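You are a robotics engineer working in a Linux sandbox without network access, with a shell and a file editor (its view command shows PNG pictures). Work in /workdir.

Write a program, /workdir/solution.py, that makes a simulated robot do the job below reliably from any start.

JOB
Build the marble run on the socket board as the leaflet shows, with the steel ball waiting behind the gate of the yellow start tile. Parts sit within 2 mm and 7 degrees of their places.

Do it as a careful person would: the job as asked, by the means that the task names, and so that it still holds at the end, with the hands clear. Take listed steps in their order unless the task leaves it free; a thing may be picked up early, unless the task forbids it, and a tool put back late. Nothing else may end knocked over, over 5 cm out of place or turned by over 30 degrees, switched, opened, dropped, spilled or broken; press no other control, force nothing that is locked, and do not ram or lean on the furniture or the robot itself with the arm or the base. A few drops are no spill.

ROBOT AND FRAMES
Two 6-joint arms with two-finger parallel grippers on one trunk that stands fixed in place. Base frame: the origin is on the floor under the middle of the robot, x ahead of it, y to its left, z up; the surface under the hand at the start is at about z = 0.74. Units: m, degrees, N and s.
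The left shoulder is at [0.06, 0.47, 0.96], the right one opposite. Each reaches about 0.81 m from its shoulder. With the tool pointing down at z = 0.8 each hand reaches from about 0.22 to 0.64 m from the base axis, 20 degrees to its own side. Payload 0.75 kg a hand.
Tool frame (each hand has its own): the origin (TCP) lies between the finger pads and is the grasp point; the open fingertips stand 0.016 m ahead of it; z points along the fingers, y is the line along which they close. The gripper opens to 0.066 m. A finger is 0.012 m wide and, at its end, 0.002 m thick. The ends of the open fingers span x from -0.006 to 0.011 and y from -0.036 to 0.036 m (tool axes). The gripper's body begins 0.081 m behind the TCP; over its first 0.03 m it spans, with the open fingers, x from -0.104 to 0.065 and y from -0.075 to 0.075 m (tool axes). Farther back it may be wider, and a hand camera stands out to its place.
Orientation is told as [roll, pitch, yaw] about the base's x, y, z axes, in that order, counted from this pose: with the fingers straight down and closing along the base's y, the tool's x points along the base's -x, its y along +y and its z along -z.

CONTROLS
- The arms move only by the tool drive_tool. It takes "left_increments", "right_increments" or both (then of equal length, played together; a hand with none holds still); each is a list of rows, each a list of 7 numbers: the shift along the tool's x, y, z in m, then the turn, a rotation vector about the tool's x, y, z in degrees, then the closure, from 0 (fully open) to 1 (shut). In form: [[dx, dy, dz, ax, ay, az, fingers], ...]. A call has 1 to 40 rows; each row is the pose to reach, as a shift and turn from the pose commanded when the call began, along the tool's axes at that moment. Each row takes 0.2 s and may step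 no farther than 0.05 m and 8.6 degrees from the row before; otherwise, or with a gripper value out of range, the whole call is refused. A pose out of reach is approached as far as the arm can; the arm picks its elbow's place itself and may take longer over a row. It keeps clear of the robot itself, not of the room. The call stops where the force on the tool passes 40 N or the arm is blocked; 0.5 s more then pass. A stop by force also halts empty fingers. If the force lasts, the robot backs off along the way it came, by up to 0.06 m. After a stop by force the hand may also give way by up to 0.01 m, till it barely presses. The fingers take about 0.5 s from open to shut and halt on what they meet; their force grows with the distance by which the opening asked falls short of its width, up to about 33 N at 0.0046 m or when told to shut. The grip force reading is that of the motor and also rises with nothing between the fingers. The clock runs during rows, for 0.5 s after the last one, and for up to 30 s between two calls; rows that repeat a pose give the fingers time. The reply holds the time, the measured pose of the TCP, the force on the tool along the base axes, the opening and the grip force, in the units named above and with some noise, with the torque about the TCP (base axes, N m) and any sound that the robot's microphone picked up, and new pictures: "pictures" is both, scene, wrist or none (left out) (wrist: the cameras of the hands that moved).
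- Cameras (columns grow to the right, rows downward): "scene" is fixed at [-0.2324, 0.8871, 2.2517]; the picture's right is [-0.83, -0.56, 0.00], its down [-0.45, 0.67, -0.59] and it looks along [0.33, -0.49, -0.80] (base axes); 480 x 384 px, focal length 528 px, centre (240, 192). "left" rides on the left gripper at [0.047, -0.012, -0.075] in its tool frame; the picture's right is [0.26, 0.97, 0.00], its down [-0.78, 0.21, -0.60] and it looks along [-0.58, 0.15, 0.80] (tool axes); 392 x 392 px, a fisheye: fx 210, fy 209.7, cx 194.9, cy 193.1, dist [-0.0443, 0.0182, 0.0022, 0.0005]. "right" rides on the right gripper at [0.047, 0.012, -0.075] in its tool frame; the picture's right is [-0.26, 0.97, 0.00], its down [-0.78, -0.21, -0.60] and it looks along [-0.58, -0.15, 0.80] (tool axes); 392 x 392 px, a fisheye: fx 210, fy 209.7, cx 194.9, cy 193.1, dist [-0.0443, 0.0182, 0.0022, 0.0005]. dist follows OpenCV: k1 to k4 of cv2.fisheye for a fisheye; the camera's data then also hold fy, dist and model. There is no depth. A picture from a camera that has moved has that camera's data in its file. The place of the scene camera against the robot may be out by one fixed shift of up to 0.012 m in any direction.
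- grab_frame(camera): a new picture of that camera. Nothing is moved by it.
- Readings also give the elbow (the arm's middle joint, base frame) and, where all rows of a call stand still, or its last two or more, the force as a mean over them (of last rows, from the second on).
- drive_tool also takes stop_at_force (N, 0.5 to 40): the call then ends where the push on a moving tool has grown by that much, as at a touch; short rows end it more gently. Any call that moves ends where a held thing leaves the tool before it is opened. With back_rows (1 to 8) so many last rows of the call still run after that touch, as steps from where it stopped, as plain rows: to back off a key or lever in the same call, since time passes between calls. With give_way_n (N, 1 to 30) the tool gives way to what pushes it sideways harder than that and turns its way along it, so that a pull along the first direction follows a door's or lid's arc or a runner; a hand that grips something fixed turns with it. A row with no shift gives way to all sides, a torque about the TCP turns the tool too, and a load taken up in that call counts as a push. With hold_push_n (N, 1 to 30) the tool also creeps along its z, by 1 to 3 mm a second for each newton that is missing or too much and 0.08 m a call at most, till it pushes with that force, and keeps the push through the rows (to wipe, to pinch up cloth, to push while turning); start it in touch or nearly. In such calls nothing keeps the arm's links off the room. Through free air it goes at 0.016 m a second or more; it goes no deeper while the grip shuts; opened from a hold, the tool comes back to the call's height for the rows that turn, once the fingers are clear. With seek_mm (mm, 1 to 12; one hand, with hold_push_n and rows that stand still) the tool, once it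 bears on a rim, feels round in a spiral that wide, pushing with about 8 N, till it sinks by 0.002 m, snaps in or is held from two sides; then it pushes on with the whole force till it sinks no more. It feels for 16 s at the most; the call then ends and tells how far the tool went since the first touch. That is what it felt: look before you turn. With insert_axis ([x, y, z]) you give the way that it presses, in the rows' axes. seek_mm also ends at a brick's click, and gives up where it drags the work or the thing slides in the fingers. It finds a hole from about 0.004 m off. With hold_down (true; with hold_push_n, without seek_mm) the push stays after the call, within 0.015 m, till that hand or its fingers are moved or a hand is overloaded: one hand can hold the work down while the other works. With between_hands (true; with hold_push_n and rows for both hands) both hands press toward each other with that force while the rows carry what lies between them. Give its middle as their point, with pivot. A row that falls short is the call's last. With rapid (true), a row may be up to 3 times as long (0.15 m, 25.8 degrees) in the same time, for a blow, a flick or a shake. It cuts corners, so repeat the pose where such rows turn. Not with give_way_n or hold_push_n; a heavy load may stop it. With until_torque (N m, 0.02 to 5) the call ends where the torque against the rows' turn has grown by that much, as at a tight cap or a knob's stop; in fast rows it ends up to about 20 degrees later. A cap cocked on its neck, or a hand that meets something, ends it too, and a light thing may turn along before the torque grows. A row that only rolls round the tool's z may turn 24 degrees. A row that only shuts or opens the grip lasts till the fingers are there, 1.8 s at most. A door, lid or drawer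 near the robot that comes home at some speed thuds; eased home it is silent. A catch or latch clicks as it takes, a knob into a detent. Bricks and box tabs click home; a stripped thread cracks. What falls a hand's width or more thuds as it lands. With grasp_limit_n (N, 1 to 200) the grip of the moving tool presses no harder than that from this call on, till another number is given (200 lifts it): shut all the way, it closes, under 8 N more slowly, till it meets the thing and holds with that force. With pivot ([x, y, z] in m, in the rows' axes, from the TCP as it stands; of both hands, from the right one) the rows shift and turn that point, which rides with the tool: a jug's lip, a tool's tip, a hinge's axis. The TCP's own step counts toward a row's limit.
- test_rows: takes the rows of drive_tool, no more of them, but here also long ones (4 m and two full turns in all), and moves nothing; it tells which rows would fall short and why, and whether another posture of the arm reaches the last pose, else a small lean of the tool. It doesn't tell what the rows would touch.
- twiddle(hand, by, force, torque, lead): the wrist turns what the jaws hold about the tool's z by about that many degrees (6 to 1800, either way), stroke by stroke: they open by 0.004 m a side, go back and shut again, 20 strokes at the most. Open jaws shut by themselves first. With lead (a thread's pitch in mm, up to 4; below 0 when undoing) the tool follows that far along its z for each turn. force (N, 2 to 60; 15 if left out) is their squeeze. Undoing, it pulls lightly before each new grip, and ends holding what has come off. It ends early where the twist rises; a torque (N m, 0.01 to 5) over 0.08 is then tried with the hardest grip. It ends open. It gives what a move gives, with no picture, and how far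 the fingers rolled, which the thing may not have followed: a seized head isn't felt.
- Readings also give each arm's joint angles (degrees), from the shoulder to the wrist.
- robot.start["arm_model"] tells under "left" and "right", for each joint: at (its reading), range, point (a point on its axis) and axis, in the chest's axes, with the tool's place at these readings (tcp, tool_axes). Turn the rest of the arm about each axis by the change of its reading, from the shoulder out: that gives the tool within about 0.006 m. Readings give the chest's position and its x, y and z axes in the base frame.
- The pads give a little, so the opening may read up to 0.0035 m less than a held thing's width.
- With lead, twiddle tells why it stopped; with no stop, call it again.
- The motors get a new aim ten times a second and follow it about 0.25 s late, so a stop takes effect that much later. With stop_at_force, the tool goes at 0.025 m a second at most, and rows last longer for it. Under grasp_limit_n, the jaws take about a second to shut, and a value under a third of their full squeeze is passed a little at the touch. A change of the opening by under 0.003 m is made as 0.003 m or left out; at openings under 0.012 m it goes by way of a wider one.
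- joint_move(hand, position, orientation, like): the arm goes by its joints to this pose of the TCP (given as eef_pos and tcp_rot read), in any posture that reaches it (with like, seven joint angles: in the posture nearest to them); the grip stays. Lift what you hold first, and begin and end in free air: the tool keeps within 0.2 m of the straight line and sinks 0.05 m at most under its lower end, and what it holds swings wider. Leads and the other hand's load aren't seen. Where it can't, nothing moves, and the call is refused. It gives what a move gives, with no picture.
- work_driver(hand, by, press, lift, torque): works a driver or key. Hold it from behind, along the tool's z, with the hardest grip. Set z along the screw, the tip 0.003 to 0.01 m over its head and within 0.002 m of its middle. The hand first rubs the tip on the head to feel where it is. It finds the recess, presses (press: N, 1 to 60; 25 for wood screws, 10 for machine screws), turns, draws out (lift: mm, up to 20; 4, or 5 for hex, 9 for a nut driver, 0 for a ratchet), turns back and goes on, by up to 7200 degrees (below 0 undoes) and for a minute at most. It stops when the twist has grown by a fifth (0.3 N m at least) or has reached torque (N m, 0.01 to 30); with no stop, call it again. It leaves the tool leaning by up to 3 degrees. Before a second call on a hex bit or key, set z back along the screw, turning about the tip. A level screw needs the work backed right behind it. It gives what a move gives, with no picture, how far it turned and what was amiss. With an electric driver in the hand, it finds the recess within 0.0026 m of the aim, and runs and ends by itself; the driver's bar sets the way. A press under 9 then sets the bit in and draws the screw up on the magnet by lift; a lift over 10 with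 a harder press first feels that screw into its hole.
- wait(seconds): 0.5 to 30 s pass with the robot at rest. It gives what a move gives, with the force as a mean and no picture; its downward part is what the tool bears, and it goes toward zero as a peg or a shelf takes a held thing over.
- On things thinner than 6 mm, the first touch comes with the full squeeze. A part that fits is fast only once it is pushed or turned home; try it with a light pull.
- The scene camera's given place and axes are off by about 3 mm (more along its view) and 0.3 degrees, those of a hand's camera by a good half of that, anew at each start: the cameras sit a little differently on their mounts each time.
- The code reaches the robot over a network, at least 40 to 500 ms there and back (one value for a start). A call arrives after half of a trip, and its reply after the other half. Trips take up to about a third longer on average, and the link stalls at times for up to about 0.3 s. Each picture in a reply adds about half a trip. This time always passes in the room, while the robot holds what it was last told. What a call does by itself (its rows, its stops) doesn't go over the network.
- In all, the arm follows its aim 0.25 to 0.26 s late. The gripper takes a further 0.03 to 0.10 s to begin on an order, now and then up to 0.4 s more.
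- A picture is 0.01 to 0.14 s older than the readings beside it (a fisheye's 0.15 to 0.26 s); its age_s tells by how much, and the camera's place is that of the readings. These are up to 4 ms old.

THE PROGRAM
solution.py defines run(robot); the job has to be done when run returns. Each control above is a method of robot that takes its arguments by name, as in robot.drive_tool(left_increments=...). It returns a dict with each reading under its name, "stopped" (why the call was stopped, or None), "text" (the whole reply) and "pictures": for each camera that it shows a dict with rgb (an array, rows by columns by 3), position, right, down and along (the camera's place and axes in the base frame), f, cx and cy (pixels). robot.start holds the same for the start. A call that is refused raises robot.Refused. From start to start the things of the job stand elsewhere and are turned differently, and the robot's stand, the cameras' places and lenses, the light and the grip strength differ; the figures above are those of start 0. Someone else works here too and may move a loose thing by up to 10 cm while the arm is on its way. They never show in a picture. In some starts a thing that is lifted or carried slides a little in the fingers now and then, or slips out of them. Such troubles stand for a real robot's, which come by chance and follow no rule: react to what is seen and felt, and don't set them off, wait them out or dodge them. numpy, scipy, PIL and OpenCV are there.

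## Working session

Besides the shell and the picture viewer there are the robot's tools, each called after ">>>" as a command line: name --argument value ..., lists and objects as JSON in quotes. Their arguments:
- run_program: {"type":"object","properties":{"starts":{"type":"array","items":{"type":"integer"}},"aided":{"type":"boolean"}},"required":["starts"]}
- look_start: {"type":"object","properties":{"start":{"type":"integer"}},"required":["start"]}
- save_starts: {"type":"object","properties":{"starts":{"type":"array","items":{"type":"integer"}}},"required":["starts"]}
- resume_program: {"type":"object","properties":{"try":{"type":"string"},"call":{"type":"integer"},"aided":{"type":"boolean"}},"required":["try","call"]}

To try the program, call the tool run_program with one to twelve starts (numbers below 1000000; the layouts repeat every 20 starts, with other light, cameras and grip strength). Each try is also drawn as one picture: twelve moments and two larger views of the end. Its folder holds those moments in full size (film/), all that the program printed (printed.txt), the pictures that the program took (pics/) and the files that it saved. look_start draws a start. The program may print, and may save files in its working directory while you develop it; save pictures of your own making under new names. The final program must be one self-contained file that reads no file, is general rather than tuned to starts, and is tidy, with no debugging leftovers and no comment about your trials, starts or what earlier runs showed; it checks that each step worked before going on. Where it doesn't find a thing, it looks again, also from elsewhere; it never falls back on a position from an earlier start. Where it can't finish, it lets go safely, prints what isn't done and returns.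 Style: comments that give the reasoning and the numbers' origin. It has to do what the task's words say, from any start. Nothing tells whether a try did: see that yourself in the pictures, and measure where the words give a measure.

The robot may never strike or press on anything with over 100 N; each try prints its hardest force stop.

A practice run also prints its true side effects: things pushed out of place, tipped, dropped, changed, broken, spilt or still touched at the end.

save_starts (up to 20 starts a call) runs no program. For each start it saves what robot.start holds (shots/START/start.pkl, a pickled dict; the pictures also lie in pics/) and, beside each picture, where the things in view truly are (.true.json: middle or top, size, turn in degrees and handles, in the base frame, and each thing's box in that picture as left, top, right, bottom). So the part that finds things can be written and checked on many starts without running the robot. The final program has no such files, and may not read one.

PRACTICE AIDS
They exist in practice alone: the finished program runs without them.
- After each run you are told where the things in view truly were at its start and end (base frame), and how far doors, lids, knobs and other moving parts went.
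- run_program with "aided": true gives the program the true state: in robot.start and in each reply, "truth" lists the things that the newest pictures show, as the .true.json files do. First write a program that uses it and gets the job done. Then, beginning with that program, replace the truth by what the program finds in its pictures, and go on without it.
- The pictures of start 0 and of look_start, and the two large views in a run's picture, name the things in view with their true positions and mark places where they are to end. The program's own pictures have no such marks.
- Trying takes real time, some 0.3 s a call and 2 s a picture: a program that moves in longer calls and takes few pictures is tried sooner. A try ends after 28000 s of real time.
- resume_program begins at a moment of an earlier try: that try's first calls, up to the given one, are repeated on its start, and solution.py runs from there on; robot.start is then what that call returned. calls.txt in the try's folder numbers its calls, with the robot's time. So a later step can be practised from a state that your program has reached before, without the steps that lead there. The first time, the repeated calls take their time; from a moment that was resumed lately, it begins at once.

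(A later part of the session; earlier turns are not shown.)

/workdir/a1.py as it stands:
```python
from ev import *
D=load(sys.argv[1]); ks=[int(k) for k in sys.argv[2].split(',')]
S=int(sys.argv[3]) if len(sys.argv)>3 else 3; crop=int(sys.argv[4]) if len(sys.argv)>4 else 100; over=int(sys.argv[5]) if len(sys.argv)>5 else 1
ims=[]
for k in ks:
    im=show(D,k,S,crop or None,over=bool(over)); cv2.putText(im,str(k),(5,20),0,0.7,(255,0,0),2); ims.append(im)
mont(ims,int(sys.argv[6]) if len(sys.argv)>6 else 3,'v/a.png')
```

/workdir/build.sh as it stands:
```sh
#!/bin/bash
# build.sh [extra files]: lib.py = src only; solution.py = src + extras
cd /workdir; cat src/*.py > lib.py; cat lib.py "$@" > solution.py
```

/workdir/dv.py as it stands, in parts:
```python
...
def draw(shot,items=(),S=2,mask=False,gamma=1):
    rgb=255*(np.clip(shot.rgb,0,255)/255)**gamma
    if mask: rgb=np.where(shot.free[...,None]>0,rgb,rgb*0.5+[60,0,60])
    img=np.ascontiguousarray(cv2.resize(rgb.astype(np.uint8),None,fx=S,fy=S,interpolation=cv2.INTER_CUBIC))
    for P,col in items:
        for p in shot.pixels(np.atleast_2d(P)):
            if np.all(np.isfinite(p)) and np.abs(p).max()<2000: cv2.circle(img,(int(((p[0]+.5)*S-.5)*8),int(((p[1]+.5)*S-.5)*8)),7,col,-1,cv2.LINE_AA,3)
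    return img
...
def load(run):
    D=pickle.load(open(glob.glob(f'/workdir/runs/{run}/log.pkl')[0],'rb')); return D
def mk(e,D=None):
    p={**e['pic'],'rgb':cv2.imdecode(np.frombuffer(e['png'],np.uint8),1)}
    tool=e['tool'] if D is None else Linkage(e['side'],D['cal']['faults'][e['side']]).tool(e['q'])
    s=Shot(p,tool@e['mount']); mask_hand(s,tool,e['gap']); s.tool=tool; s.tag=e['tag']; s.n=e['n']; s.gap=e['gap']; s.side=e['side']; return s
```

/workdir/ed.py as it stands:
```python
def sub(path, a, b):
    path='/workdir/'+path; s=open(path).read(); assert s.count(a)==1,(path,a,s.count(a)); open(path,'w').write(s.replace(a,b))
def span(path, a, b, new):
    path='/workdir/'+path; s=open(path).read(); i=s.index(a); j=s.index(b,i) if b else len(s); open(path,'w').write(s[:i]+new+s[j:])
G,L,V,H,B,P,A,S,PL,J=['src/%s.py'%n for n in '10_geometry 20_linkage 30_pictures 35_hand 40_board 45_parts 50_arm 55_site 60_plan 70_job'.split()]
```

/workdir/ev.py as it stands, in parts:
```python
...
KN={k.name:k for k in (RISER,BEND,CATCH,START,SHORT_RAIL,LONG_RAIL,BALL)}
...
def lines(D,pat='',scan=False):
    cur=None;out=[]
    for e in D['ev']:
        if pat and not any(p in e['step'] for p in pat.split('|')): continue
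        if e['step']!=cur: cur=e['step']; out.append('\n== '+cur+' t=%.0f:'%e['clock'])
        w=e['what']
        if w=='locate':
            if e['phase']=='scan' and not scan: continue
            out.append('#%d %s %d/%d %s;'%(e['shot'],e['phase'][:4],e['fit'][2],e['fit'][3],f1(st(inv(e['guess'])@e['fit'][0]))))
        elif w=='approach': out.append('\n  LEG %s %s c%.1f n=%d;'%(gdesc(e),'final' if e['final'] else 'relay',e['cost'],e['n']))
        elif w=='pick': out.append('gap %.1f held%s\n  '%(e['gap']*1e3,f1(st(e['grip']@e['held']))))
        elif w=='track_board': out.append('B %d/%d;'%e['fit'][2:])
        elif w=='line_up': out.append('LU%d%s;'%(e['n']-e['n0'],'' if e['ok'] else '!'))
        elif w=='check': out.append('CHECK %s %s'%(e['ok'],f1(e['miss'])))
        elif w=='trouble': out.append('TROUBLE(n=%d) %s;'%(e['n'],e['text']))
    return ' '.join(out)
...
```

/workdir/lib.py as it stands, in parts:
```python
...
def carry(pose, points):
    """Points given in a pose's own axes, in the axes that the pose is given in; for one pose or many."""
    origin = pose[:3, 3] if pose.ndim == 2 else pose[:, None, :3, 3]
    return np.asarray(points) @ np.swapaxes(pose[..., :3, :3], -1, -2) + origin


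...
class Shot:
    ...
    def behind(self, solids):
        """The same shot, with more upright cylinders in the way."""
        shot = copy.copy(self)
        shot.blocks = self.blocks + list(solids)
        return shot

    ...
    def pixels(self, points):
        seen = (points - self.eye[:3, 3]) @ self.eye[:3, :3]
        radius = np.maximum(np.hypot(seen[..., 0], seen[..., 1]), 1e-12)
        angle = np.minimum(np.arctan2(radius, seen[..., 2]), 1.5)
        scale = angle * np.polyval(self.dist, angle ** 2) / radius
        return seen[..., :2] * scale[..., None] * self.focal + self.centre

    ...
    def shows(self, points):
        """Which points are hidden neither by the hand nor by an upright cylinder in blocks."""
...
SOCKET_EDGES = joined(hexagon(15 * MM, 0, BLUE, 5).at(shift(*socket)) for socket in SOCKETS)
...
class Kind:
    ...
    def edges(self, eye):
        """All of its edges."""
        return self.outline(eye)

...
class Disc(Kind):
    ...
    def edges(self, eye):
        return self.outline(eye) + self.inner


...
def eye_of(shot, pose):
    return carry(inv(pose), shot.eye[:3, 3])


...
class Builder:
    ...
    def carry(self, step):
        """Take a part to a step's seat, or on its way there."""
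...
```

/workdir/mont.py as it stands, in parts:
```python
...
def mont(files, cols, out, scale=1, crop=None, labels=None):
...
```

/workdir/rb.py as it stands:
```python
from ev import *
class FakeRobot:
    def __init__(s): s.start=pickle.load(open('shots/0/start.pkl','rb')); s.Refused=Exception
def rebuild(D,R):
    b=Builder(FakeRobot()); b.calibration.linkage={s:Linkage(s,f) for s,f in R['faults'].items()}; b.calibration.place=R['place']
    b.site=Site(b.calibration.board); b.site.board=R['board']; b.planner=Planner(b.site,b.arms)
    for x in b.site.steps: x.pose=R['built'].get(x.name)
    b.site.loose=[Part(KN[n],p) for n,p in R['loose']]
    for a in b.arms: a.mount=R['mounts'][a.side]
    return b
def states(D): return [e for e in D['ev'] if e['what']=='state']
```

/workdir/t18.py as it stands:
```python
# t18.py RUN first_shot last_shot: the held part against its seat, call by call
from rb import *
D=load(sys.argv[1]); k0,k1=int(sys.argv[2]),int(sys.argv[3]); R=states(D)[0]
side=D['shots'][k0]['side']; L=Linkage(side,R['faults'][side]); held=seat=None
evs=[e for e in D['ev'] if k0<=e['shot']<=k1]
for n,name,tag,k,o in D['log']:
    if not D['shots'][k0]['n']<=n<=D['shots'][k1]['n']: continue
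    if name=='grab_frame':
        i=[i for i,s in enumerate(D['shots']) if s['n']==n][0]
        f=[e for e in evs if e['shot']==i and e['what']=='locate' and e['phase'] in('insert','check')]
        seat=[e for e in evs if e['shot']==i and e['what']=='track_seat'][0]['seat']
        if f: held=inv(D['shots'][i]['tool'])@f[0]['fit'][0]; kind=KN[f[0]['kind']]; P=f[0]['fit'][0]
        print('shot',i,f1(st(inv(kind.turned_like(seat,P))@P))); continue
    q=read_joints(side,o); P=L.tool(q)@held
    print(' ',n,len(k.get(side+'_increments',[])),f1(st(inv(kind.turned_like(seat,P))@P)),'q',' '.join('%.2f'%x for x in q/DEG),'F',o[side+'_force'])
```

```bash
cd /workdir && python3 ev.py 016; python3 ev.py 016_start46 'str|final|ball' | cut -c1-1200
```

```text
016_start46 ball:R30 str1:+0.4 str2:-7.2+0.5 str4:+1.6 str3:-7.4+0.1 final:

== the ball behind the gate t=937: #0 appr 16/24 [4.2 -1.9 0.0 0.0 0.0 0.0]; #1 appr 22/24 [0.4 2.0 -0.0 -0.0 0.0 0.0]; 
  LEG R30 final c1.3 n=615; gap 11.1 held[0.5 0.7 -0.1 0.1 -0.0 0.1]
   B 172/178; #3 trac 85/86 [-0.0 0.1 -0.0 -0.0 0.1 -0.1]; LU1; B 186/189; #4 trac 68/69 [-0.1 -0.0 -0.1 -0.0 0.0 0.0]; LU1; B 167/178; #5 trac 65/70 [-0.0 -0.0 -0.1 -0.0 0.0 -0.0]; B 220/231; #6 trac 89/95 [0.0 0.1 -0.0 -0.0 0.0 0.0]; #6 chec 20/24 [-1.6 0.2 0.0 -0.0 -0.0 0.0]; CHECK True [-1.6 0.2 0.0 -0.0 0.0 -0.0] 
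== str1 t=974: B 218/229; #7 stra 93/101 [-0.1 -0.1 -0.3 0.0 0.1 -0.2]; 
== str2 t=977: B 208/210; #8 stra 83/85 [-0.1 -0.2 0.4 0.2 0.1 -1.1]; B 232/239; #9 stra 82/84 [0.2 -0.2 0.3 0.2 0.0 0.5]; 
== str4 t=995: B 135/140; #10 stra 77/80 [-0.1 -0.0 -0.0 -0.1 0.1 0.4]; 
== str3 t=1002: B 225/250; #11 stra 73/75 [-0.1 -0.1 0.6 -0.2 -0.2 -1.5]; LU2; B 227/240; #12 stra 75/75 [-0.0 -0.2 0.5 -0.2 -0.1 0.1]; 
== final t=1023: B 157/158; #13 trac 85/94 [0.1 0.1 -0.1 0.0 0.0 0.2]; #13 chec 18/24 [-1.5 0.1 0.0 -0.0 -0.0 0.0]; CHECK True [-1.5 0.1 0.0 -0.0 0.0 -0.0] B 222/227; #14 trac 69/69 [-0.0 -0.0 0.1 -0.0 -0.0 0.1]; #14 trac 67/68 [-0.0 -0.0 -0.0 -0.0 0.0 -0.1]; #14 chec 54/68 [-0.2 0.2 1.2 -2.0 -0.5 0.1]; CHECK True [-0.2 0.2 1.2 -2.0 -0.5 0.1] B 220/236; #15 trac 33/33 [0.1 -0.1 0.1 -0.0 0.0 -0.6]; #15 trac 75/76 [0.1 0.0 0.0 -0.0 0.0 0.2]; #15 chec 75/96 [1.1 -0.0 0.8 -1.0 1.0 0.3]; CHECK True [1.1 -0.0 0.8 -1.0 1.0 0.3] B 192/215; #16 trac 58/61 [-0.0 0.1 0.0 -0.0 0.0 0.2]; #16 trac 58/59 [0.0 0.1 0.1 -0.1 -0.0 0.1]; #16 chec 45/60 [0.9 0.2 0.6 -0.7 -0.5 0.0]; CHECK True [0.9 0.2 0.6 -0.7 -0.5 0.0]
```

```bash
cd /workdir && ./build.sh dev.py && ls runs/016_start46 && ls runs/016_start46/pics | head -4
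```

```text
calls.txt
film
film.png
log.pkl
pics
printed.txt
solution.py
658_left.json
658_left.png
667_right.json
667_right.png
```

>>> run_program --starts '[61,63,74,67]'

```text
start 61: the program ran to its end; ended at 761 s after 537 calls; force stops 0; side effects: none; picture: runs/017_start61/film.png
truly, at the start (base frame, m): socket board middle [0.541, -0.012, 0.748], turned -91.0 degrees; teal riser middle [0.402, 0.359, 0.75], turned -83.0 degrees; teal riser middle [0.402, 0.271, 0.75], turned -101.0 degrees; teal riser middle [0.474, 0.359, 0.75], turned -70.0 degrees; teal riser middle [0.474, 0.271, 0.75], turned -87.0 degrees; teal riser middle [0.546, 0.359, 0.75], turned -106.0 degrees; teal riser middle [0.543, 0.243, 0.751], turned -103.0 degrees; teal riser middle [0.641, 0.386, 0.752], turned -174.0 degrees; teal riser middle [0.618, 0.243, 0.751], turned 11.0 degrees; yellow start tile middle [0.398, -0.389, 0.754], turned -13.0 degrees; white bend tile middle [0.489, -0.278, 0.751], turned 77.0 degrees; white bend tile middle [0.496, -0.386, 0.751], turned 12.0 degrees; orange catch tile middle [0.395, -0.281, 0.751], turned -123.0 degrees; short track rail middle [0.557, -0.278, 0.754], turned -88.0 degrees; long track rail middle [0.605, -0.329, 0.754], turned -88.0 degrees; short track rail middle [0.56, -0.382, 0.754], turned -88.0 degrees
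truly, at the end (base frame, m): socket board middle [0.541, -0.012, 0.748], turned -91.0 degrees; teal riser middle [0.491, 0.138, 0.78], turned -91.0 degrees; teal riser middle [0.492, 0.138, 0.76], turned 149.0 degrees; teal riser middle [0.492, 0.138, 0.77], turned -91.0 degrees; teal riser middle [0.592, -0.104, 0.76], turned -91.0 degrees; teal riser middle [0.595, 0.078, 0.78], turned -91.0 degrees; teal riser middle [0.491, 0.138, 0.79], turned 88.0 degrees; teal riser middle [0.595, 0.077, 0.76], turned -31.0 degrees; yellow start tile middle [0.491, 0.138, 0.803], turned -32.0 degrees; white bend tile middle [0.588, -0.106, 0.773], turned 36.0 degrees; white bend tile middle [0.572, 0.003, 0.763], turned -142.0 degrees; orange catch tile middle [0.487, -0.161, 0.76], turned -151.0 degrees; short track rail middle [0.557, -0.278, 0.754], turned -88.0 degrees; long track rail middle [0.6, -0.328, 0.754], turned -88.0 degrees; short track rail middle [0.56, -0.382, 0.754], turned -88.0 degrees; steel ball middle [0.447, -0.333, 0.757], turned 92.0 degrees
Trouble: the long track rail is no longer where it was seen
Trouble: the long track rail is not seen in the fingers
the white bend tile of tower 3: it lies askew
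Trouble: no teal riser was found
Trouble: the socket board was not found
Trouble: the socket board was not found
Trouble: the socket board was not found
Trouble: the socket board was not found
Not done: riser 1 of tower 3; the white bend tile of tower 2; the white bend tile of tower 3; the rail from tower 2 to 3; the rail from tower 1 to 2; the rail from tower 3 to 4; the ball behind the gate
clock 761 calls 537 shots 158

start 63: the program ran to its end; ended at 1103 s after 576 calls; force stops 0; side effects: none; picture: runs/017_start63/film.png
truly, at the start (base frame, m): socket board middle [0.557, 0.11, 0.748], turned -95.0 degrees; teal riser middle [0.404, 0.477, 0.75], turned 74.0 degrees; teal riser middle [0.401, 0.343, 0.751], turned -150.0 degrees; teal riser middle [0.474, 0.487, 0.751], turned -170.0 degrees; teal riser middle [0.473, 0.353, 0.75], turned -108.0 degrees; teal riser middle [0.546, 0.459, 0.75], turned -106.0 degrees; teal riser middle [0.546, 0.371, 0.75], turned -78.0 degrees; teal riser middle [0.618, 0.459, 0.75], turned -95.0 degrees; teal riser middle [0.618, 0.371, 0.75], turned -66.0 degrees; yellow start tile middle [0.391, -0.297, 0.754], turned -14.0 degrees; white bend tile middle [0.482, -0.187, 0.751], turned 76.0 degrees; white bend tile middle [0.489, -0.295, 0.751], turned 11.0 degrees; orange catch tile middle [0.388, -0.189, 0.751], turned -124.0 degrees; short track rail middle [0.55, -0.187, 0.754], turned -89.0 degrees; long track rail middle [0.598, -0.238, 0.754], turned -89.0 degrees; short track rail middle [0.553, -0.291, 0.754], turned -89.0 degrees
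truly, at the end (base frame, m): socket board middle [0.557, 0.11, 0.748], turned -95.0 degrees; teal riser middle [0.518, 0.264, 0.76], turned -35.0 degrees; teal riser middle [0.617, 0.196, 0.78], turned -154.0 degrees; teal riser middle [0.518, 0.264, 0.77], turned 145.0 degrees; teal riser middle [0.617, 0.196, 0.76], turned -95.0 degrees; teal riser middle [0.518, 0.264, 0.78], turned -155.0 degrees; teal riser middle [0.617, 0.196, 0.77], turned -95.0 degrees; teal riser middle [0.518, 0.265, 0.79], turned -155.0 degrees; yellow start tile middle [0.518, 0.264, 0.803], turned -35.0 degrees; white bend tile middle [0.617, 0.196, 0.79], turned 87.0 degrees; white bend tile middle [0.601, 0.016, 0.77], turned 24.0 degrees; orange catch tile middle [0.492, -0.035, 0.76], turned -155.0 degrees; short track rail middle [0.568, 0.229, 0.796], turned -35.0 degrees; long track rail middle [0.61, 0.106, 0.781], turned -95.0 degrees; short track rail middle [0.547, -0.009, 0.766], turned -155.0 degrees; steel ball middle [0.497, 0.024, 0.76], turned 151.0 degrees
truly, parts that move: blue release key slides from 0 (shut) to 5 (open) mm: -0 at the start, -0 to -0 on the way, -0 at the end
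Trouble: no arm can take the steel ball to its place
Trouble: no arm can take the steel ball to its place
Trouble: no arm can take the steel ball to its place
Trouble: no arm can take the steel ball to its place
Not done: the ball behind the gate
clock 1103 calls 576 shots 164

start 74: the program ran to its end; ended at 1948 s after 1084 calls; force stops 0; side effects: none; picture: runs/017_start74/film.png
truly, at the start (base frame, m): socket board middle [0.548, 0.007, 0.748], turned -86.0 degrees; teal riser middle [0.402, 0.359, 0.75], turned -83.0 degrees; teal riser middle [0.404, 0.287, 0.75], turned 22.0 degrees; teal riser middle [0.474, 0.359, 0.75], turned -70.0 degrees; teal riser middle [0.474, 0.271, 0.75], turned -87.0 degrees; teal riser middle [0.546, 0.359, 0.75], turned -106.0 degrees; teal riser middle [0.546, 0.271, 0.75], turned -78.0 degrees; teal riser middle [0.618, 0.359, 0.75], turned -95.0 degrees; teal riser middle [0.618, 0.271, 0.75], turned -66.0 degrees; yellow start tile middle [0.408, -0.381, 0.754], turned -17.0 degrees; white bend tile middle [0.506, -0.276, 0.751], turned 73.0 degrees; white bend tile middle [0.506, -0.384, 0.751], turned 8.0 degrees; orange catch tile middle [0.412, -0.273, 0.751], turned -127.0 degrees; short track rail middle [0.573, -0.281, 0.754], turned -92.0 degrees; long track rail middle [0.618, -0.334, 0.754], turned -92.0 degrees; short track rail middle [0.57, -0.384, 0.754], turned -92.0 degrees
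truly, at the end (base frame, m): socket board middle [0.544, 0.008, 0.748], turned -85.0 degrees; teal riser middle [0.353, 0.141, 0.765], turned -82.0 degrees; teal riser middle [0.48, 0.153, 0.76], turned -145.0 degrees; teal riser middle [0.48, 0.153, 0.77], turned -145.0 degrees; teal riser middle [0.588, 0.102, 0.762], turned 5.0 degrees; teal riser middle [0.481, 0.153, 0.78], turned -85.0 degrees; teal riser middle [0.397, 0.083, 0.744], turned 28.0 degrees; teal riser middle [0.66, 0.096, 0.746], turned 5.0 degrees; yellow start tile middle [0.358, 0.142, 0.753], turned -142.0 degrees; white bend tile middle [0.603, -0.078, 0.77], turned 34.0 degrees; white bend tile middle [0.545, 0.121, 0.767], turned -164.0 degrees; orange catch tile middle [0.505, -0.146, 0.76], turned -145.0 degrees; short track rail middle [0.573, -0.281, 0.754], turned -92.0 degrees; long track rail middle [0.611, 0.014, 0.768], turned -91.0 degrees; short track rail middle [0.57, -0.384, 0.754], turned -92.0 degrees; steel ball middle [0.46, -0.329, 0.757], turned 88.0 degrees
the rail from tower 2 to 3: it lies askew
Trouble: no arm can take the long track rail to its place
the rail from tower 2 to 3: it lies askew
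the white bend tile of tower 2: it lies askew
Trouble: no teal riser was found
Trouble: no teal riser was found
Trouble: no teal riser was found
Trouble: the teal riser does not line up with its seat
Trouble: the socket board was not found
Trouble: the board is not where it was
Trouble: the teal riser does not line up with its seat
Trouble: the socket board was not found
Trouble: the board is not where it was
Trouble: the teal riser does not line up with its seat
Trouble: the socket board was not found
Trouble: the socket board was not found
Not done: riser 1 of tower 2; riser 2 of tower 2; riser 3 of tower 2; the white bend tile of tower 2; the rail from tower 2 to 3; the rail from tower 3 to 4; the rail from tower 1 to 2; the ball behind the gate
clock 1948 calls 1084 shots 327

start 67: the program ran to its end; ended at 1326 s after 853 calls; force stops 0; side effects: none; picture: runs/017_start67/film.png
truly, at the start (base frame, m): socket board middle [0.505, 0.029, 0.748], turned -93.0 degrees; teal riser middle [0.352, 0.409, 0.75], turned -83.0 degrees; teal riser middle [0.352, 0.321, 0.75], turned -101.0 degrees; teal riser middle [0.424, 0.409, 0.75], turned -70.0 degrees; teal riser middle [0.424, 0.321, 0.75], turned -87.0 degrees; teal riser middle [0.496, 0.409, 0.75], turned -106.0 degrees; teal riser middle [0.496, 0.321, 0.75], turned -78.0 degrees; teal riser middle [0.561, 0.432, 0.75], turned 1.0 degrees; teal riser middle [0.568, 0.321, 0.75], turned -66.0 degrees; yellow start tile middle [0.342, -0.344, 0.754], turned -18.0 degrees; white bend tile middle [0.442, -0.242, 0.751], turned 72.0 degrees; white bend tile middle [0.44, -0.35, 0.751], turned 7.0 degrees; orange catch tile middle [0.348, -0.236, 0.751], turned -128.0 degrees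; short track rail middle [0.51, -0.248, 0.754], turned -93.0 degrees; long track rail middle [0.553, -0.302, 0.754], turned -93.0 degrees; short track rail middle [0.504, -0.352, 0.754], turned -93.0 degrees
truly, at the end (base frame, m): socket board middle [0.505, 0.029, 0.748], turned -93.0 degrees; teal riser middle [0.462, 0.182, 0.77], turned -94.0 degrees; teal riser middle [0.462, 0.182, 0.79], turned 146.0 degrees; teal riser middle [0.551, -0.065, 0.76], turned -34.0 degrees; teal riser middle [0.462, 0.182, 0.78], turned -94.0 degrees; teal riser middle [0.462, 0.182, 0.76], turned -94.0 degrees; teal riser middle [0.562, 0.116, 0.76], turned -93.0 degrees; yellow start tile middle [0.461, 0.182, 0.803], turned -34.0 degrees; white bend tile middle [0.551, -0.064, 0.77], turned 24.0 degrees; white bend tile middle [0.561, 0.116, 0.79], turned 83.0 degrees; orange catch tile middle [0.444, -0.118, 0.76], turned -154.0 degrees; short track rail middle [0.51, -0.248, 0.754], turned -93.0 degrees; long track rail middle [0.557, 0.027, 0.785], turned -93.0 degrees; short track rail middle [0.505, -0.351, 0.754], turned -95.0 degrees; riser tray middle [0.46, 0.365, 0.744], turned -90.0 degrees; tile tray middle [0.441, -0.296, 0.746], turned -93.0 degrees
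Trouble: no long track rail was found
Trouble: no long track rail was found
Trouble: the long track rail is not seen in the fingers
the yellow start tile of tower 1: it lies askew
Trouble: no teal riser was found
the rail from tower 2 to 3: it lies askew
Trouble: no teal riser was found
Trouble: no teal riser was found
the rail from tower 2 to 3: it lies askew
Trouble: no teal riser was found
Not done: riser 1 of tower 1; riser 2 of tower 1; riser 3 of tower 1; riser 4 of tower 1; the yellow start tile of tower 1; the rail from tower 2 to 3; the rail from tower 3 to 4; the rail from tower 1 to 2; the ball behind the gate
clock 1326 calls 853 shots 269
```

```bash
cd /workdir && python3 ev.py 017 | cut -c1-900; python3 ev.py 017_start61 'rail|recover' | cut -c1-1100
```

```text
017_start61 r1/2:L25.. r2/2:L25.... r3/2:L25.. r1/3:L0R25..T r1/1:L0.... r2/1:L0... r3/1:L0... r4/1:L6.. bend/2:R5L25.. bend/3:R20.. start/1:R5L10.. catch/4:R0.. rail23:TR31...T recover349: recover398:X[nan nan nan nan nan nan]X[nan nan nan nan nan nan]X[nan nan nan nan nan nan]X[-5.2 -1.2 2.9 -0.7 5.5 7.2]X[-5.3 -0.9 3.2 -0.3 5.9 7.1]X[-5.4 -0.9 3.3 -0.1 6.2 7.4]X[nan nan nan nan nan nan]X[nan nan nan nan nan nan]X[nan nan nan nan nan nan]X[nan nan nan nan nan nan]X[nan nan nan nan nan nan]X[nan nan nan nan nan nan] recover482:T recover495:T recover508:T recover521:T
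017_start63 r1/3:L40.. r1/2:L20.. r2/2:L15.. r3/2:L15.. r1/1:L0.. r2/1:L0.. r3/1:L0.. r4/1:L5.. bend/3:R15L40.. bend/2:R15L20.. catch/4:R15.. start/1:R15L0.. rail34:R25.... rail23:R20L25.... rail12:R20L10.. ball:R30TTTT recover474:X[nan nan nan nan nan nan] recover513: recover535:
017_start67 r1/3:L0R20... r1/2:L15.. r2/2:L15.. r3/2:L15.. r1/1:L0..TTTT r2/1:L0.. r3/1:L0... r4/1:L0... bend/3:R20.. bend/2:R0L15.. catch/4:R0.. start/1:R0L10... rail23:R30....X[nan nan nan nan nan nan]X[nan nan nan nan nan nan]X[nan nan nan nan nan nan]TTR28T recover425:X[nan nan nan nan nan nan]X[nan nan nan nan nan nan]X[nan nan nan nan nan nan]X[-1.7 0.0 -0.2 0.5 0.1 -0.4]X[-1.8 -0.2 0.1 0.3 0.1 -0.4] recover498:X[nan nan nan nan nan nan]X[nan nan nan nan nan nan]X[nan nan nan nan nan nan]X[-1.5 0.0 -0.3 0.3 0.2 -0.5]X[-1.6 -0.0 -0.2 0.2 -0.1 -0.5] recover548:X[nan nan nan nan nan nan]X[nan nan nan nan nan nan]X[nan nan nan nan nan nan]X[-1.7 0.1 -0.2 0.1 -0.1 -0.3]X[-1.8 -0.1 -0.2 -0.3 0.0 -0.3]X[-1.5 -0.1 -0.3 -0.1 0.2 -0.3]X[nan nan nan nan nan nan]X[nan nan nan nan nan nan]X[nan nan nan nan nan nan]X[nan nan nan nan nan nan]X[nan nan nan nan nan nan]X[nan nan nan nan nan nan]X[n
017_start74 r1/3:L0R30.. r1/2:L25...TTL45L25.........TL25.........TL25.........T r2/2:L25... r3/2:L25...T r1/1:L0.. r2/1:L0.. r3/1:L0.. r4/1:L0.. bend/3:R30.. bend/2:R10L25.. catch/4:R0.. start/1:R10L10.. rail23:R36.......X[nan nan nan nan nan nan]X[-2.2 0.6 4.0 35.0 0.2 -2.6]X[nan nan nan nan nan nan]T recover381:X[nan nan nan nan nan nan]X[-1.4 0.7 4.1 29.0 0.8 -2.3]X[nan nan nan nan nan nan]X[0.6 1.0 0.5 0.1 0.7 -6.7]X[1.1 0.8 0.9 1.1 -0.2 -6.9]X[0.8 0.5 0.5 0.2 0.0 -7.1]X[nan nan nan nan nan nan]X[nan nan nan nan nan nan]X[nan nan nan nan nan nan]X[nan nan nan nan nan nan]X[-5.0 -2.7 3.2 3.6 -11.9 20.4] recover467:X[nan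 nan nan nan nan nan]X[nan nan nan nan nan nan]X[nan nan nan nan nan nan]X[nan nan nan nan nan nan]X[nan nan nan nan nan nan]X[nan nan nan nan nan nan]X[nan nan nan nan nan nan]X[nan nan nan nan nan nan]X[nan nan nan nan nan nan] recover534:X[nan nan nan nan nan nan]X[

== the rail from tower 2 to 3 t=469: #99 appr 59/104 [-3.9 -3.8 -4.1 0.6 -1.9 1.4]; TROUBLE(n=349) the long track rail is no longer where it was seen; 
== recover349 t=478: B 470/476; B 60/61; #101 chec 78/81 [-0.4 -0.4 0.3 0.0 -0.3 -0.4]; CHECK True [-0.4 -0.4 0.3 0.0 -0.3 -0.4] B 161/169; #102 chec 86/92 [-0.6 -0.1 -0.3 0.3 0.4 -0.5]; CHECK True [-0.6 -0.1 -0.3 0.3 0.4 -0.5] B 133/133; #103 chec 81/85 [-0.8 0.5 0.7 -0.2 -0.1 -0.1]; CHECK True [-0.8 0.5 0.7 -0.2 -0.1 -0.1] B 149/149; #104 chec 83/88 [0.3 -0.3 0.0 -0.7 0.1 0.3]; CHECK True [0.3 -0.3 0.0 -0.7 0.1 0.3] 
== the rail from tower 2 to 3 t=515: #107 appr 74/98 [-0.1 -0.6 0.4 0.1 0.1 -0.2]; 
  LEG R31 final c3.4 n=380; LU1; #108 pick 55/81 [-0.5 -0.0 -0.2 -0.9 -0.1 -0.0]; gap 11.9 held[-0.8 -0.2 -1.0 -0.8 -0.1 -0.0]
   #109 inse 56/79 [-0.3 0.3 0.1 0.7 -0.3 0.3]; B 156/166; #109 trac 10/10 [0.0 -0.0 0.0 -0.0 -0.0 -0.0]; #109 trac 18/22 [0.1 0.1 0.1 0.0 -0.0 0.0]; LU2; #110 inse 41/56 [0.2 0.1 -0.2 5.1 0.7 -0.1]; B 133/146; #110 trac 33/35 [-0.0 -0.1 0.1 0.0 -0.0 0.3]; #110 trac 31/33 [0.0 0.1 0.1 -0.0 -0.0 0.0]; LU3; #111 inse 25/75 [3.2 -0.2 -0.3 0.7 2.0 -0.5]; TROUBLE(n=398) the long track rail is not seen in the fingers; 
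== recover398 t=572: B 389/442; B 104/176; #113 trac 16/36 [1.5 3.1 0.1 -0.0 -0.0 -1.8]; #113 trac 24/33 [-3.9 -0.1 -0.0 -0.0 0.0 3.8]; #113 chec 34/82 [-0.4 -0.6 3.6 -0.7 1.2 -0.6]; CHECK False [nan nan nan nan nan nan] B 117/207; #114 trac 18/32 [-1.1 -1.3 -0.0 0.0 -0.0 -0.5]; #114 trac 20/72 [1.9 1.1 -0.0 0.0 0.0 1.6]; #114 chec 23/62 [0.4 -0.7 2.0 0.5 1.4 -0.5]; CHECK False [nan nan nan nan nan nan] B 81/145; #115 trac 17/47 [1.4 0.1 0.0 -0.0 0.0 -0.7]; #115 trac 25/31 [-3.5 -1.1 -0.0 -0.0 0.0 5.0]; #115 chec 19/44 [1.8 -0.6 -0.1 0.3 2.3 -0.3]; CHECK False [nan nan nan nan nan nan] B 60/60; #116 chec 77/81 [-0.5 -0.4 0.6 -0.4 -0.2 -0.3]; CHECK True [-0.5 -0.4 0.6 -0.4 -0.2 -0.3] B 87/134; #117 chec 80/85 [-1.1 -0.1 0.4 0.2 0.5 -0.7]; CHECK True [-1.1 -0.1 0.4 0.2 0.5 -0.7] B 117/136; #118 chec 80/89 [-5.2 -1.2 2.9 -0.7 5.5 7.2]; CHECK False [-5.2 -1.2 2.9 -0.7 5.5 7.2] B 140/162; #119 chec 86/89 [-5.3 -0.9 3.2 -0.3 5.9 7.1]; CHECK False [-5.3 -0.9 3.2 -0.3 5.9 7.1] B 162/226; #120 chec 91/93 [-5.4 -0.9 3.3 -0.1 6.2 7.4]; CHECK False [-5.4 -0.9 3.3 -0.1 6.2 7.4] B 111/150; #121 ch
== recover482 t=704: TROUBLE(n=495) the socket board was not found; 
== recover495 t=718: TROUBLE(n=508) the socket board was not found; 
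== recover508 t=731: TROUBLE(n=521) the socket board was not found; 
== recover521 t=745: TROUBLE(n=534) the socket board was not found;
```

```bash
cd /workdir && export OMP_NUM_THREADS=1 OPENBLAS_NUM_THREADS=1 && timeout 100 python3 t18.py 017_start61 109 111 2>&1 | tail -14; timeout 200 python3 a1.py 017_start61 99,109,110,111,112,113 1 0 1 3 && echo ok
```

```text
  389 4 [0.1 -0.4 9.6 -7.0 0.2 0.1] q 33.47 59.98 51.04 36.07 37.28 -77.96 F [-8.5, -5.0, -1.8]
  390 3 [4.6 -3.1 16.0 -7.4 -0.7 -0.1] q 33.47 60.00 50.09 36.61 37.40 -77.86 F [1.9, 1.5, -1.3]
  391 2 [3.7 -2.1 15.1 -7.2 -0.4 -0.0] q 33.48 59.93 50.28 36.41 37.58 -77.79 F [0.0, -0.4, -1.1]
  392 5 [0.5 -0.1 4.8 -6.4 0.1 -0.2] q 33.47 60.83 50.22 36.34 37.60 -77.67 F [3.3, 2.6, -0.8]
shot 110 [-0.2 -0.6 4.4 -1.3 1.0 -0.6]
  394 4 [0.9 -1.9 8.9 -1.7 0.8 -0.7] q 33.48 60.41 50.27 36.13 37.47 -77.48 F [5.6, 3.9, -1.6]
  395 3 [1.7 -2.0 9.9 -1.9 0.6 -0.4] q 33.46 60.37 50.29 36.62 37.41 -78.18 F [13.6, 7.7, -0.9]
  396 3 [-5.8 4.3 -13.5 -6.2 1.3 0.1] q 34.44 59.42 57.88 40.41 28.28 -85.53 F [1.5, 2.0, 3.7]
  397 7 [0.5 0.3 4.7 -7.6 0.3 0.3] q 34.47 57.85 57.98 40.74 28.10 -85.95 F [12.5, 7.9, -2.8]
Traceback (most recent call last):
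  File "/workdir/t18.py", line 11, in <module>
    seat=[e for e in evs if e['shot']==i and e['what']=='track_seat'][0]['seat']
         ~~~~~~~~~~~~~~~~~~~~~~~~~~~~~~~~~~~~~~~~~~~~~~~~~~~~~~~~~~~~^^^
IndexError: list index out of range
ok
```

View /workdir/v/a.png

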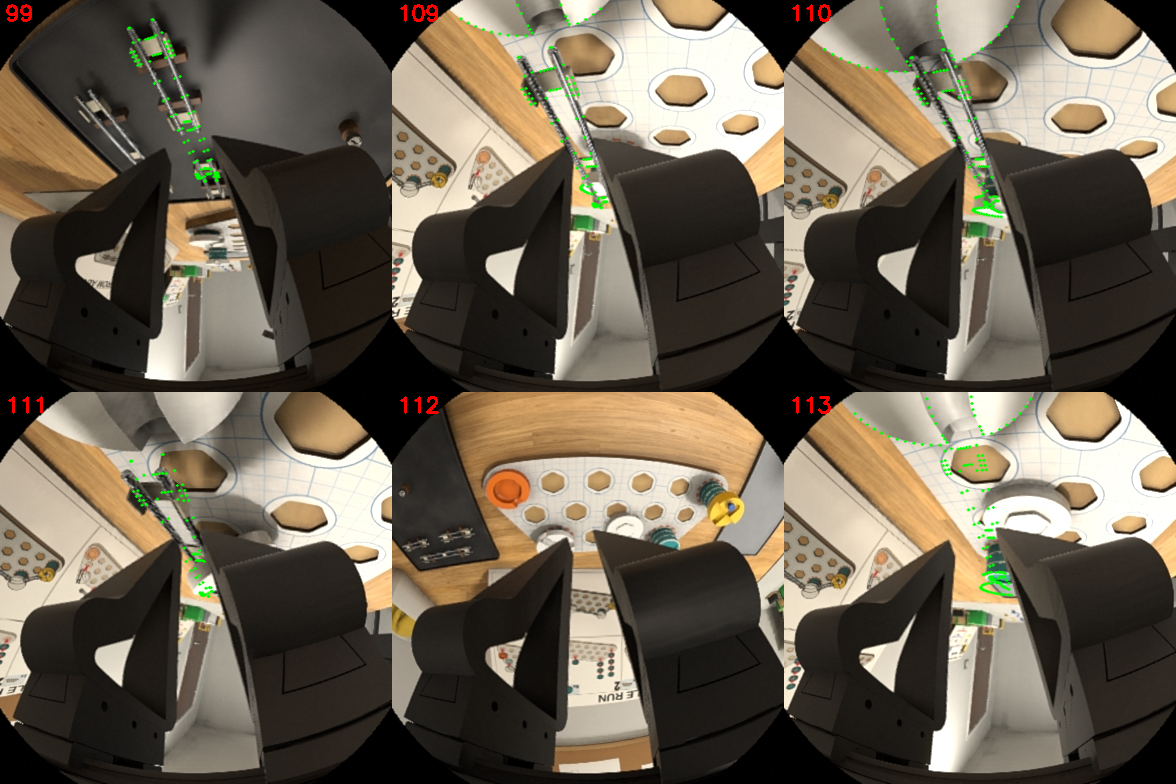

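```bash
cd /workdir && export OMP_NUM_THREADS=1 OPENBLAS_NUM_THREADS=1 && python3 ev.py 017_start67 'rail' | cut -c1-1300 | head -4; python3 ev.py 017_start74 'rail' | cut -c1-1900 | head -4; python3 - <<'E'
from ed import *
sub('t18.py',"        seat=[e for e in evs if e['shot']==i and e['what']=='track_seat'][0]['seat']\n","        seat=([e['seat'] for e in evs if e['shot']==i and e['what']=='track_seat']+[seat])[0]\n")
E
```

```text
== the rail from tower 2 to 3 t=485: #100 appr 69/87 [-0.3 0.5 -0.7 0.1 -0.3 0.1]; 
  LEG R30 final c3.0 n=357; #101 pick 58/77 [0.8 -0.3 0.6 0.8 0.4 -0.3]; gap 11.9 held[1.7 -0.4 -0.5 0.8 0.5 -0.3]
   #102 inse 46/54 [-1.3 0.0 0.7 3.1 0.0 -0.2]; B 172/192; #102 trac 11/11 [-0.0 -0.1 -0.0 0.0 -0.0 -0.0]; #102 trac 34/42 [0.2 -0.0 0.1 -0.0 -0.0 0.0]; LU2; #103 inse 40/52 [0.4 0.1 0.1 0.8 0.3 0.0]; B 124/161; #103 trac 10/25 [-0.5 -0.6 -0.0 0.0 -0.0 -0.0]; #103 trac 40/49 [0.0 0.1 0.1 -0.0 -0.1 -0.1]; LU6; #104 inse 46/53 [0.1 0.2 0.4 0.7 -0.6 0.0]; B 119/153; #104 trac 12/25 [-0.4 -0.5 -0.0 0.0 -0.0 1.3]; #104 trac 40/51 [0.0 0.2 0.1 -0.0 -0.1 -1.9]; LU2; #105 inse 47/54 [0.0 0.1 0.1 1.3 -0.3 -0.0]; B 113/148; #105 trac 15/24 [0.0 -0.0 0.0 -0.0 -0.0 -0.0]; #105 trac 41/51 [0.1 0.1 0.2 -0.0 -0.1 -2.7]; B 169/200; #106 trac 35/42 [0.1 0.0 0.1 -0.0 -0.0 1.1]; #106 trac 43/44 [0.1 0.2 0.1 0.0 -0.0 -2.4]; #106 chec 38/61 [-2.5 -0.1 2.9 0.5 2.4 -1.0]; CHECK False [nan nan nan nan nan nan] B 176/195; #107 trac 29/36 [0.0 -0.1 0.1 -0.0 0.0 -5.0]; #107 trac 39/47 [0.1 -0.0 0.0 -0.0 0.0 -0.0]; #107 chec 60/85 [-2.1 -0.7 4.3 27.4 1.1 -1.2]; CHECK False [nan nan nan nan nan nan] B 197/209; #108 trac 27/31 [0.1 0.2 0.0 -0.0 -0.0 -4.1]; #108 trac 71/71 [0.0 0.0 0.1 -0.1 0.0 -0.0]; #108 chec 68/97 [-2.0 -0.9 4.1 15.0 0.7 -0.9]; CHECK False [nan nan nan nan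 nan nan] TROUBLE(n=425) no long track rail was found; TROUBLE(n=498) no long track rail was found; #159 appr 72/104 [2.2 -0.6 0.3 -3.4 9

== the rail from tower 2 to 3 t=577: #96 appr 63/78 [0.2 -3.1 -1.1 0.1 -0.7 0.4]; 
  LEG R36 final c6.0 n=337; #97 pick 58/77 [-0.4 -0.4 0.5 1.2 -0.4 0.4]; gap 11.5 held[-1.1 -0.8 -0.5 1.0 -0.4 0.4]
   #98 inse 43/52 [-0.2 -0.0 0.3 0.4 -0.2 -0.0]; B 156/166; #98 trac 0/0 [0.0 0.0 0.0 -0.0 0.0 -0.0]; #98 trac 38/39 [0.1 0.1 0.1 0.0 -0.1 -0.0]; LU1; #99 inse 45/75 [-3.6 1.1 2.1 -1.5 1.6 -0.7]; B 69/72; #99 trac 35/36 [-0.0 -0.1 -0.1 0.0 -0.0 0.1]; #99 trac 43/46 [0.1 0.1 0.2 -0.0 -0.1 0.6]; LU1; #100 inse 45/75 [0.1 0.4 -0.1 0.1 -0.0 0.0]; B 115/135; #100 trac 12/15 [-0.0 -0.0 -0.0 0.0 -0.0 -0.0]; #100 trac 37/42 [-0.1 -0.0 0.2 -0.1 -0.1 0.3]; LU0; #101 inse 47/75 [0.2 0.3 -0.0 -0.1 -0.2 0.0]; B 105/125; #101 trac 9/15 [-0.0 0.0 -0.1 0.0 -0.0 -0.0]; #101 trac 40/42 [-0.1 -0.0 0.1 -0.1 -0.1 0.2]; LU0; #102 inse 35/54 [3.2 -0.6 -1.0 3.3 -3.8 1.3]; B 107/121; #102 trac 16/17 [0.0 -0.0 0.0 -0.0 -0.0 0.0]; #102 trac 40/43 [-0.0 -0.1 0.2 -0.0 -0.1 -0.1]; LU1; #103 inse 37/52 [-1.2 0.5 1.2 1.0 -0.3 -0.1]; B 89/108; #103 trac 17/20 [0.0 -0.0 0.1 -0.0 -0.0 -0.0]; #103 trac 39/43 [0.2 -0.0 0.1 0.0 -0.1 -0.2]; LU4; #104 inse 43/53 [-0.4 0.2 0.6 1.2 -1.2 0.0]; B 81/115; #104 trac 9/19 [-0.0 -0.0 -0.0 -0.0 -0.0 -0.0]; #104 trac 41/45 [0.2 0.2 0.1 0.1 -0.1 -1.5]; B 131/150; #105 trac 35/37 [0.3 -0.1 0.0 0.0 -0.0 -5.7]; #105 trac 38/38 [0.1 0.1 0.1 0.0 -0.1 -0.3]; #105 chec 31/54 [-1.8 0.4 1.4 0.0 -0.6 -0.0]; CHECK False [nan nan nan nan nan nan] B 128/145; #106 trac 42/43 [-0.2 0.0 0.2 -0.1 0.0 -0.3]; #106 trac 36/41 [0.2 -0.1 0.1 -0.0 0.0 -0.4]; #106 chec 55/70 [-2.2 0.6 4.0 35.0 0.2 -2.6]; CHECK False [-2.2 0.6 4.0 35.0 0.2 -2.6] B 173/198; #107 trac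 35/41 [0.0 -0.0 0.0 0.0 -0.0 0.1]; #107 trac 43/44 [0.0 0.2 0.1 -0.0 -0.1 0.6]; #107 chec 35/63 [1.2 2.6 -1.1 -2.4 3.6 0.4]; CHECK False [nan nan nan nan nan nan] TROUBLE(n=381) no arm can take the long track rail to its place;
```

```bash
cd /workdir && export OMP_NUM_THREADS=1 OPENBLAS_NUM_THREADS=1 && cat > a5.py <<'E'
# a5.py RUN:k,k ...: crops around the rail, with the logged fits (rail green, tiles and board red)
from ev import *
ims=[]; S=int(sys.argv[1])
for a in sys.argv[2:]:
    D=load(a.split(':')[0])
    for k in map(int,a.split(':')[1].split(',')):
        s=mk(D['shots'][k]); items=[]
        for e in D['ev']:
            if e['shot']==k and e['what']=='locate':
                kind=KN[e['kind']]; P=e['fit'][0]; pts=carry(P,kind.edges(eye_of(s,P)).points); pts=pts[s.behind(e['blocks']).shows(pts)]
                items.append((pts,(0,255,0) if 'rail' in kind.name else (255,0,0)))
                if 'rail' in kind.name: px=s.pixels(pts)
            if e['shot']==k and e['what']=='track_board':
                pts=carry(e['board'],SOCKET_EDGES.points); items.append((pts[s.shows(pts)],(0,0,255)))
        im=draw(s,items,S,gamma=0.8)
        c=((px.min(0)+px.max(0))/2).astype(int); x0=np.clip(c[0]-65,0,392-130); y0=np.clip(c[1]-125,0,392-250)
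        im=np.ascontiguousarray(im[y0*S:(y0+250)*S,x0*S:(x0+130)*S]); cv2.putText(im,'%d'%k,(5,20),0,0.7,(255,255,0),2); ims.append(im)
mont(ims,len(ims),'v/a.png')
E
timeout 100 python3 t18.py 017_start67 102 106; timeout 200 python3 a5.py 3 017_start67:102,103,105,106 && echo ok
```

```text
shot 102 [2.2 -0.9 21.7 -3.8 -0.1 0.0]
  365 4 [0.2 1.6 7.8 -6.8 -0.0 -0.2] q 37.22 57.47 57.18 38.93 32.96 -73.36 F [2.1, 1.6, -1.1]
  366 3 [0.2 2.6 12.0 -7.0 -0.1 -0.1] q 37.23 56.69 57.96 39.11 32.84 -73.68 F [-6.9, -4.6, -1.1]
  367 3 [5.7 -3.3 21.7 -8.3 -0.8 0.2] q 37.23 56.67 56.43 38.42 32.88 -73.38 F [1.5, 1.2, -2.3]
  368 7 [0.1 -1.0 7.7 -7.4 0.4 -0.4] q 37.29 57.70 56.60 37.48 32.80 -72.21 F [-10.6, -8.9, 0.4]
shot 103 [-0.1 -0.7 7.7 -6.6 0.7 -0.1]
  370 3 [1.3 -0.1 8.7 -6.6 0.5 0.0] q 37.36 57.66 56.55 37.76 32.80 -72.46 F [9.9, 6.8, -1.9]
  371 3 [2.2 0.3 9.5 -6.7 0.4 0.3] q 37.39 57.61 56.51 37.99 32.86 -72.89 F [-2.2, -0.9, -1.1]
  372 3 [1.7 -2.8 10.1 -7.3 0.4 -0.3] q 37.36 57.63 56.51 37.55 32.14 -72.29 F [-1.2, -1.4, -2.0]
  373 3 [-0.2 -1.0 7.0 -6.9 0.2 -0.2] q 37.25 57.59 57.31 38.81 31.82 -73.49 F [-1.6, -0.2, -2.2]
  374 3 [1.0 -1.3 10.7 -7.2 -0.2 -0.2] q 37.25 57.20 57.57 39.28 31.63 -73.90 F [9.1, 6.9, -3.3]
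  375 3 [2.6 -1.6 12.0 -7.4 -0.6 0.0] q 37.25 57.20 57.52 40.02 31.43 -74.78 F [12.6, 8.8, -2.5]
  376 5 [-0.4 -1.3 5.6 -7.1 -0.1 -0.3] q 37.21 57.68 57.64 39.72 31.25 -74.37 F [-0.7, -0.6, -0.8]
shot 104 [0.2 -1.3 6.1 -6.6 -0.7 -0.4]
  378 4 [1.4 -1.6 9.6 -6.8 -1.1 -0.2] q 37.17 57.37 57.76 40.21 31.21 -75.00 F [4.8, 3.1, -1.8]
  379 3 [2.6 -1.4 10.4 -7.0 -1.4 -0.0] q 37.18 57.37 57.78 40.98 31.05 -75.80 F [9.4, 5.9, -1.6]
  380 4 [1.5 -0.3 5.8 -6.6 -1.4 0.0] q 37.16 57.78 57.82 41.50 31.03 -76.32 F [8.9, 5.2, -1.6]
shot 105 [1.3 -0.6 5.8 -5.3 -1.5 0.0]
  382 2 [0.0 -0.9 5.1 -5.4 -1.1 -0.0] q 37.17 57.73 57.91 40.73 31.03 -75.76 F [-4.5, -4.0, -2.1]
  383 5 [1.6 -0.6 22.8 -5.2 -0.7 0.2] q 37.11 55.74 57.98 38.34 32.91 -73.28 F [-10.1, -6.8, -0.7]
shot 106 [-2.5 -0.1 2.9 0.5 2.4 -1.0]
ok
```

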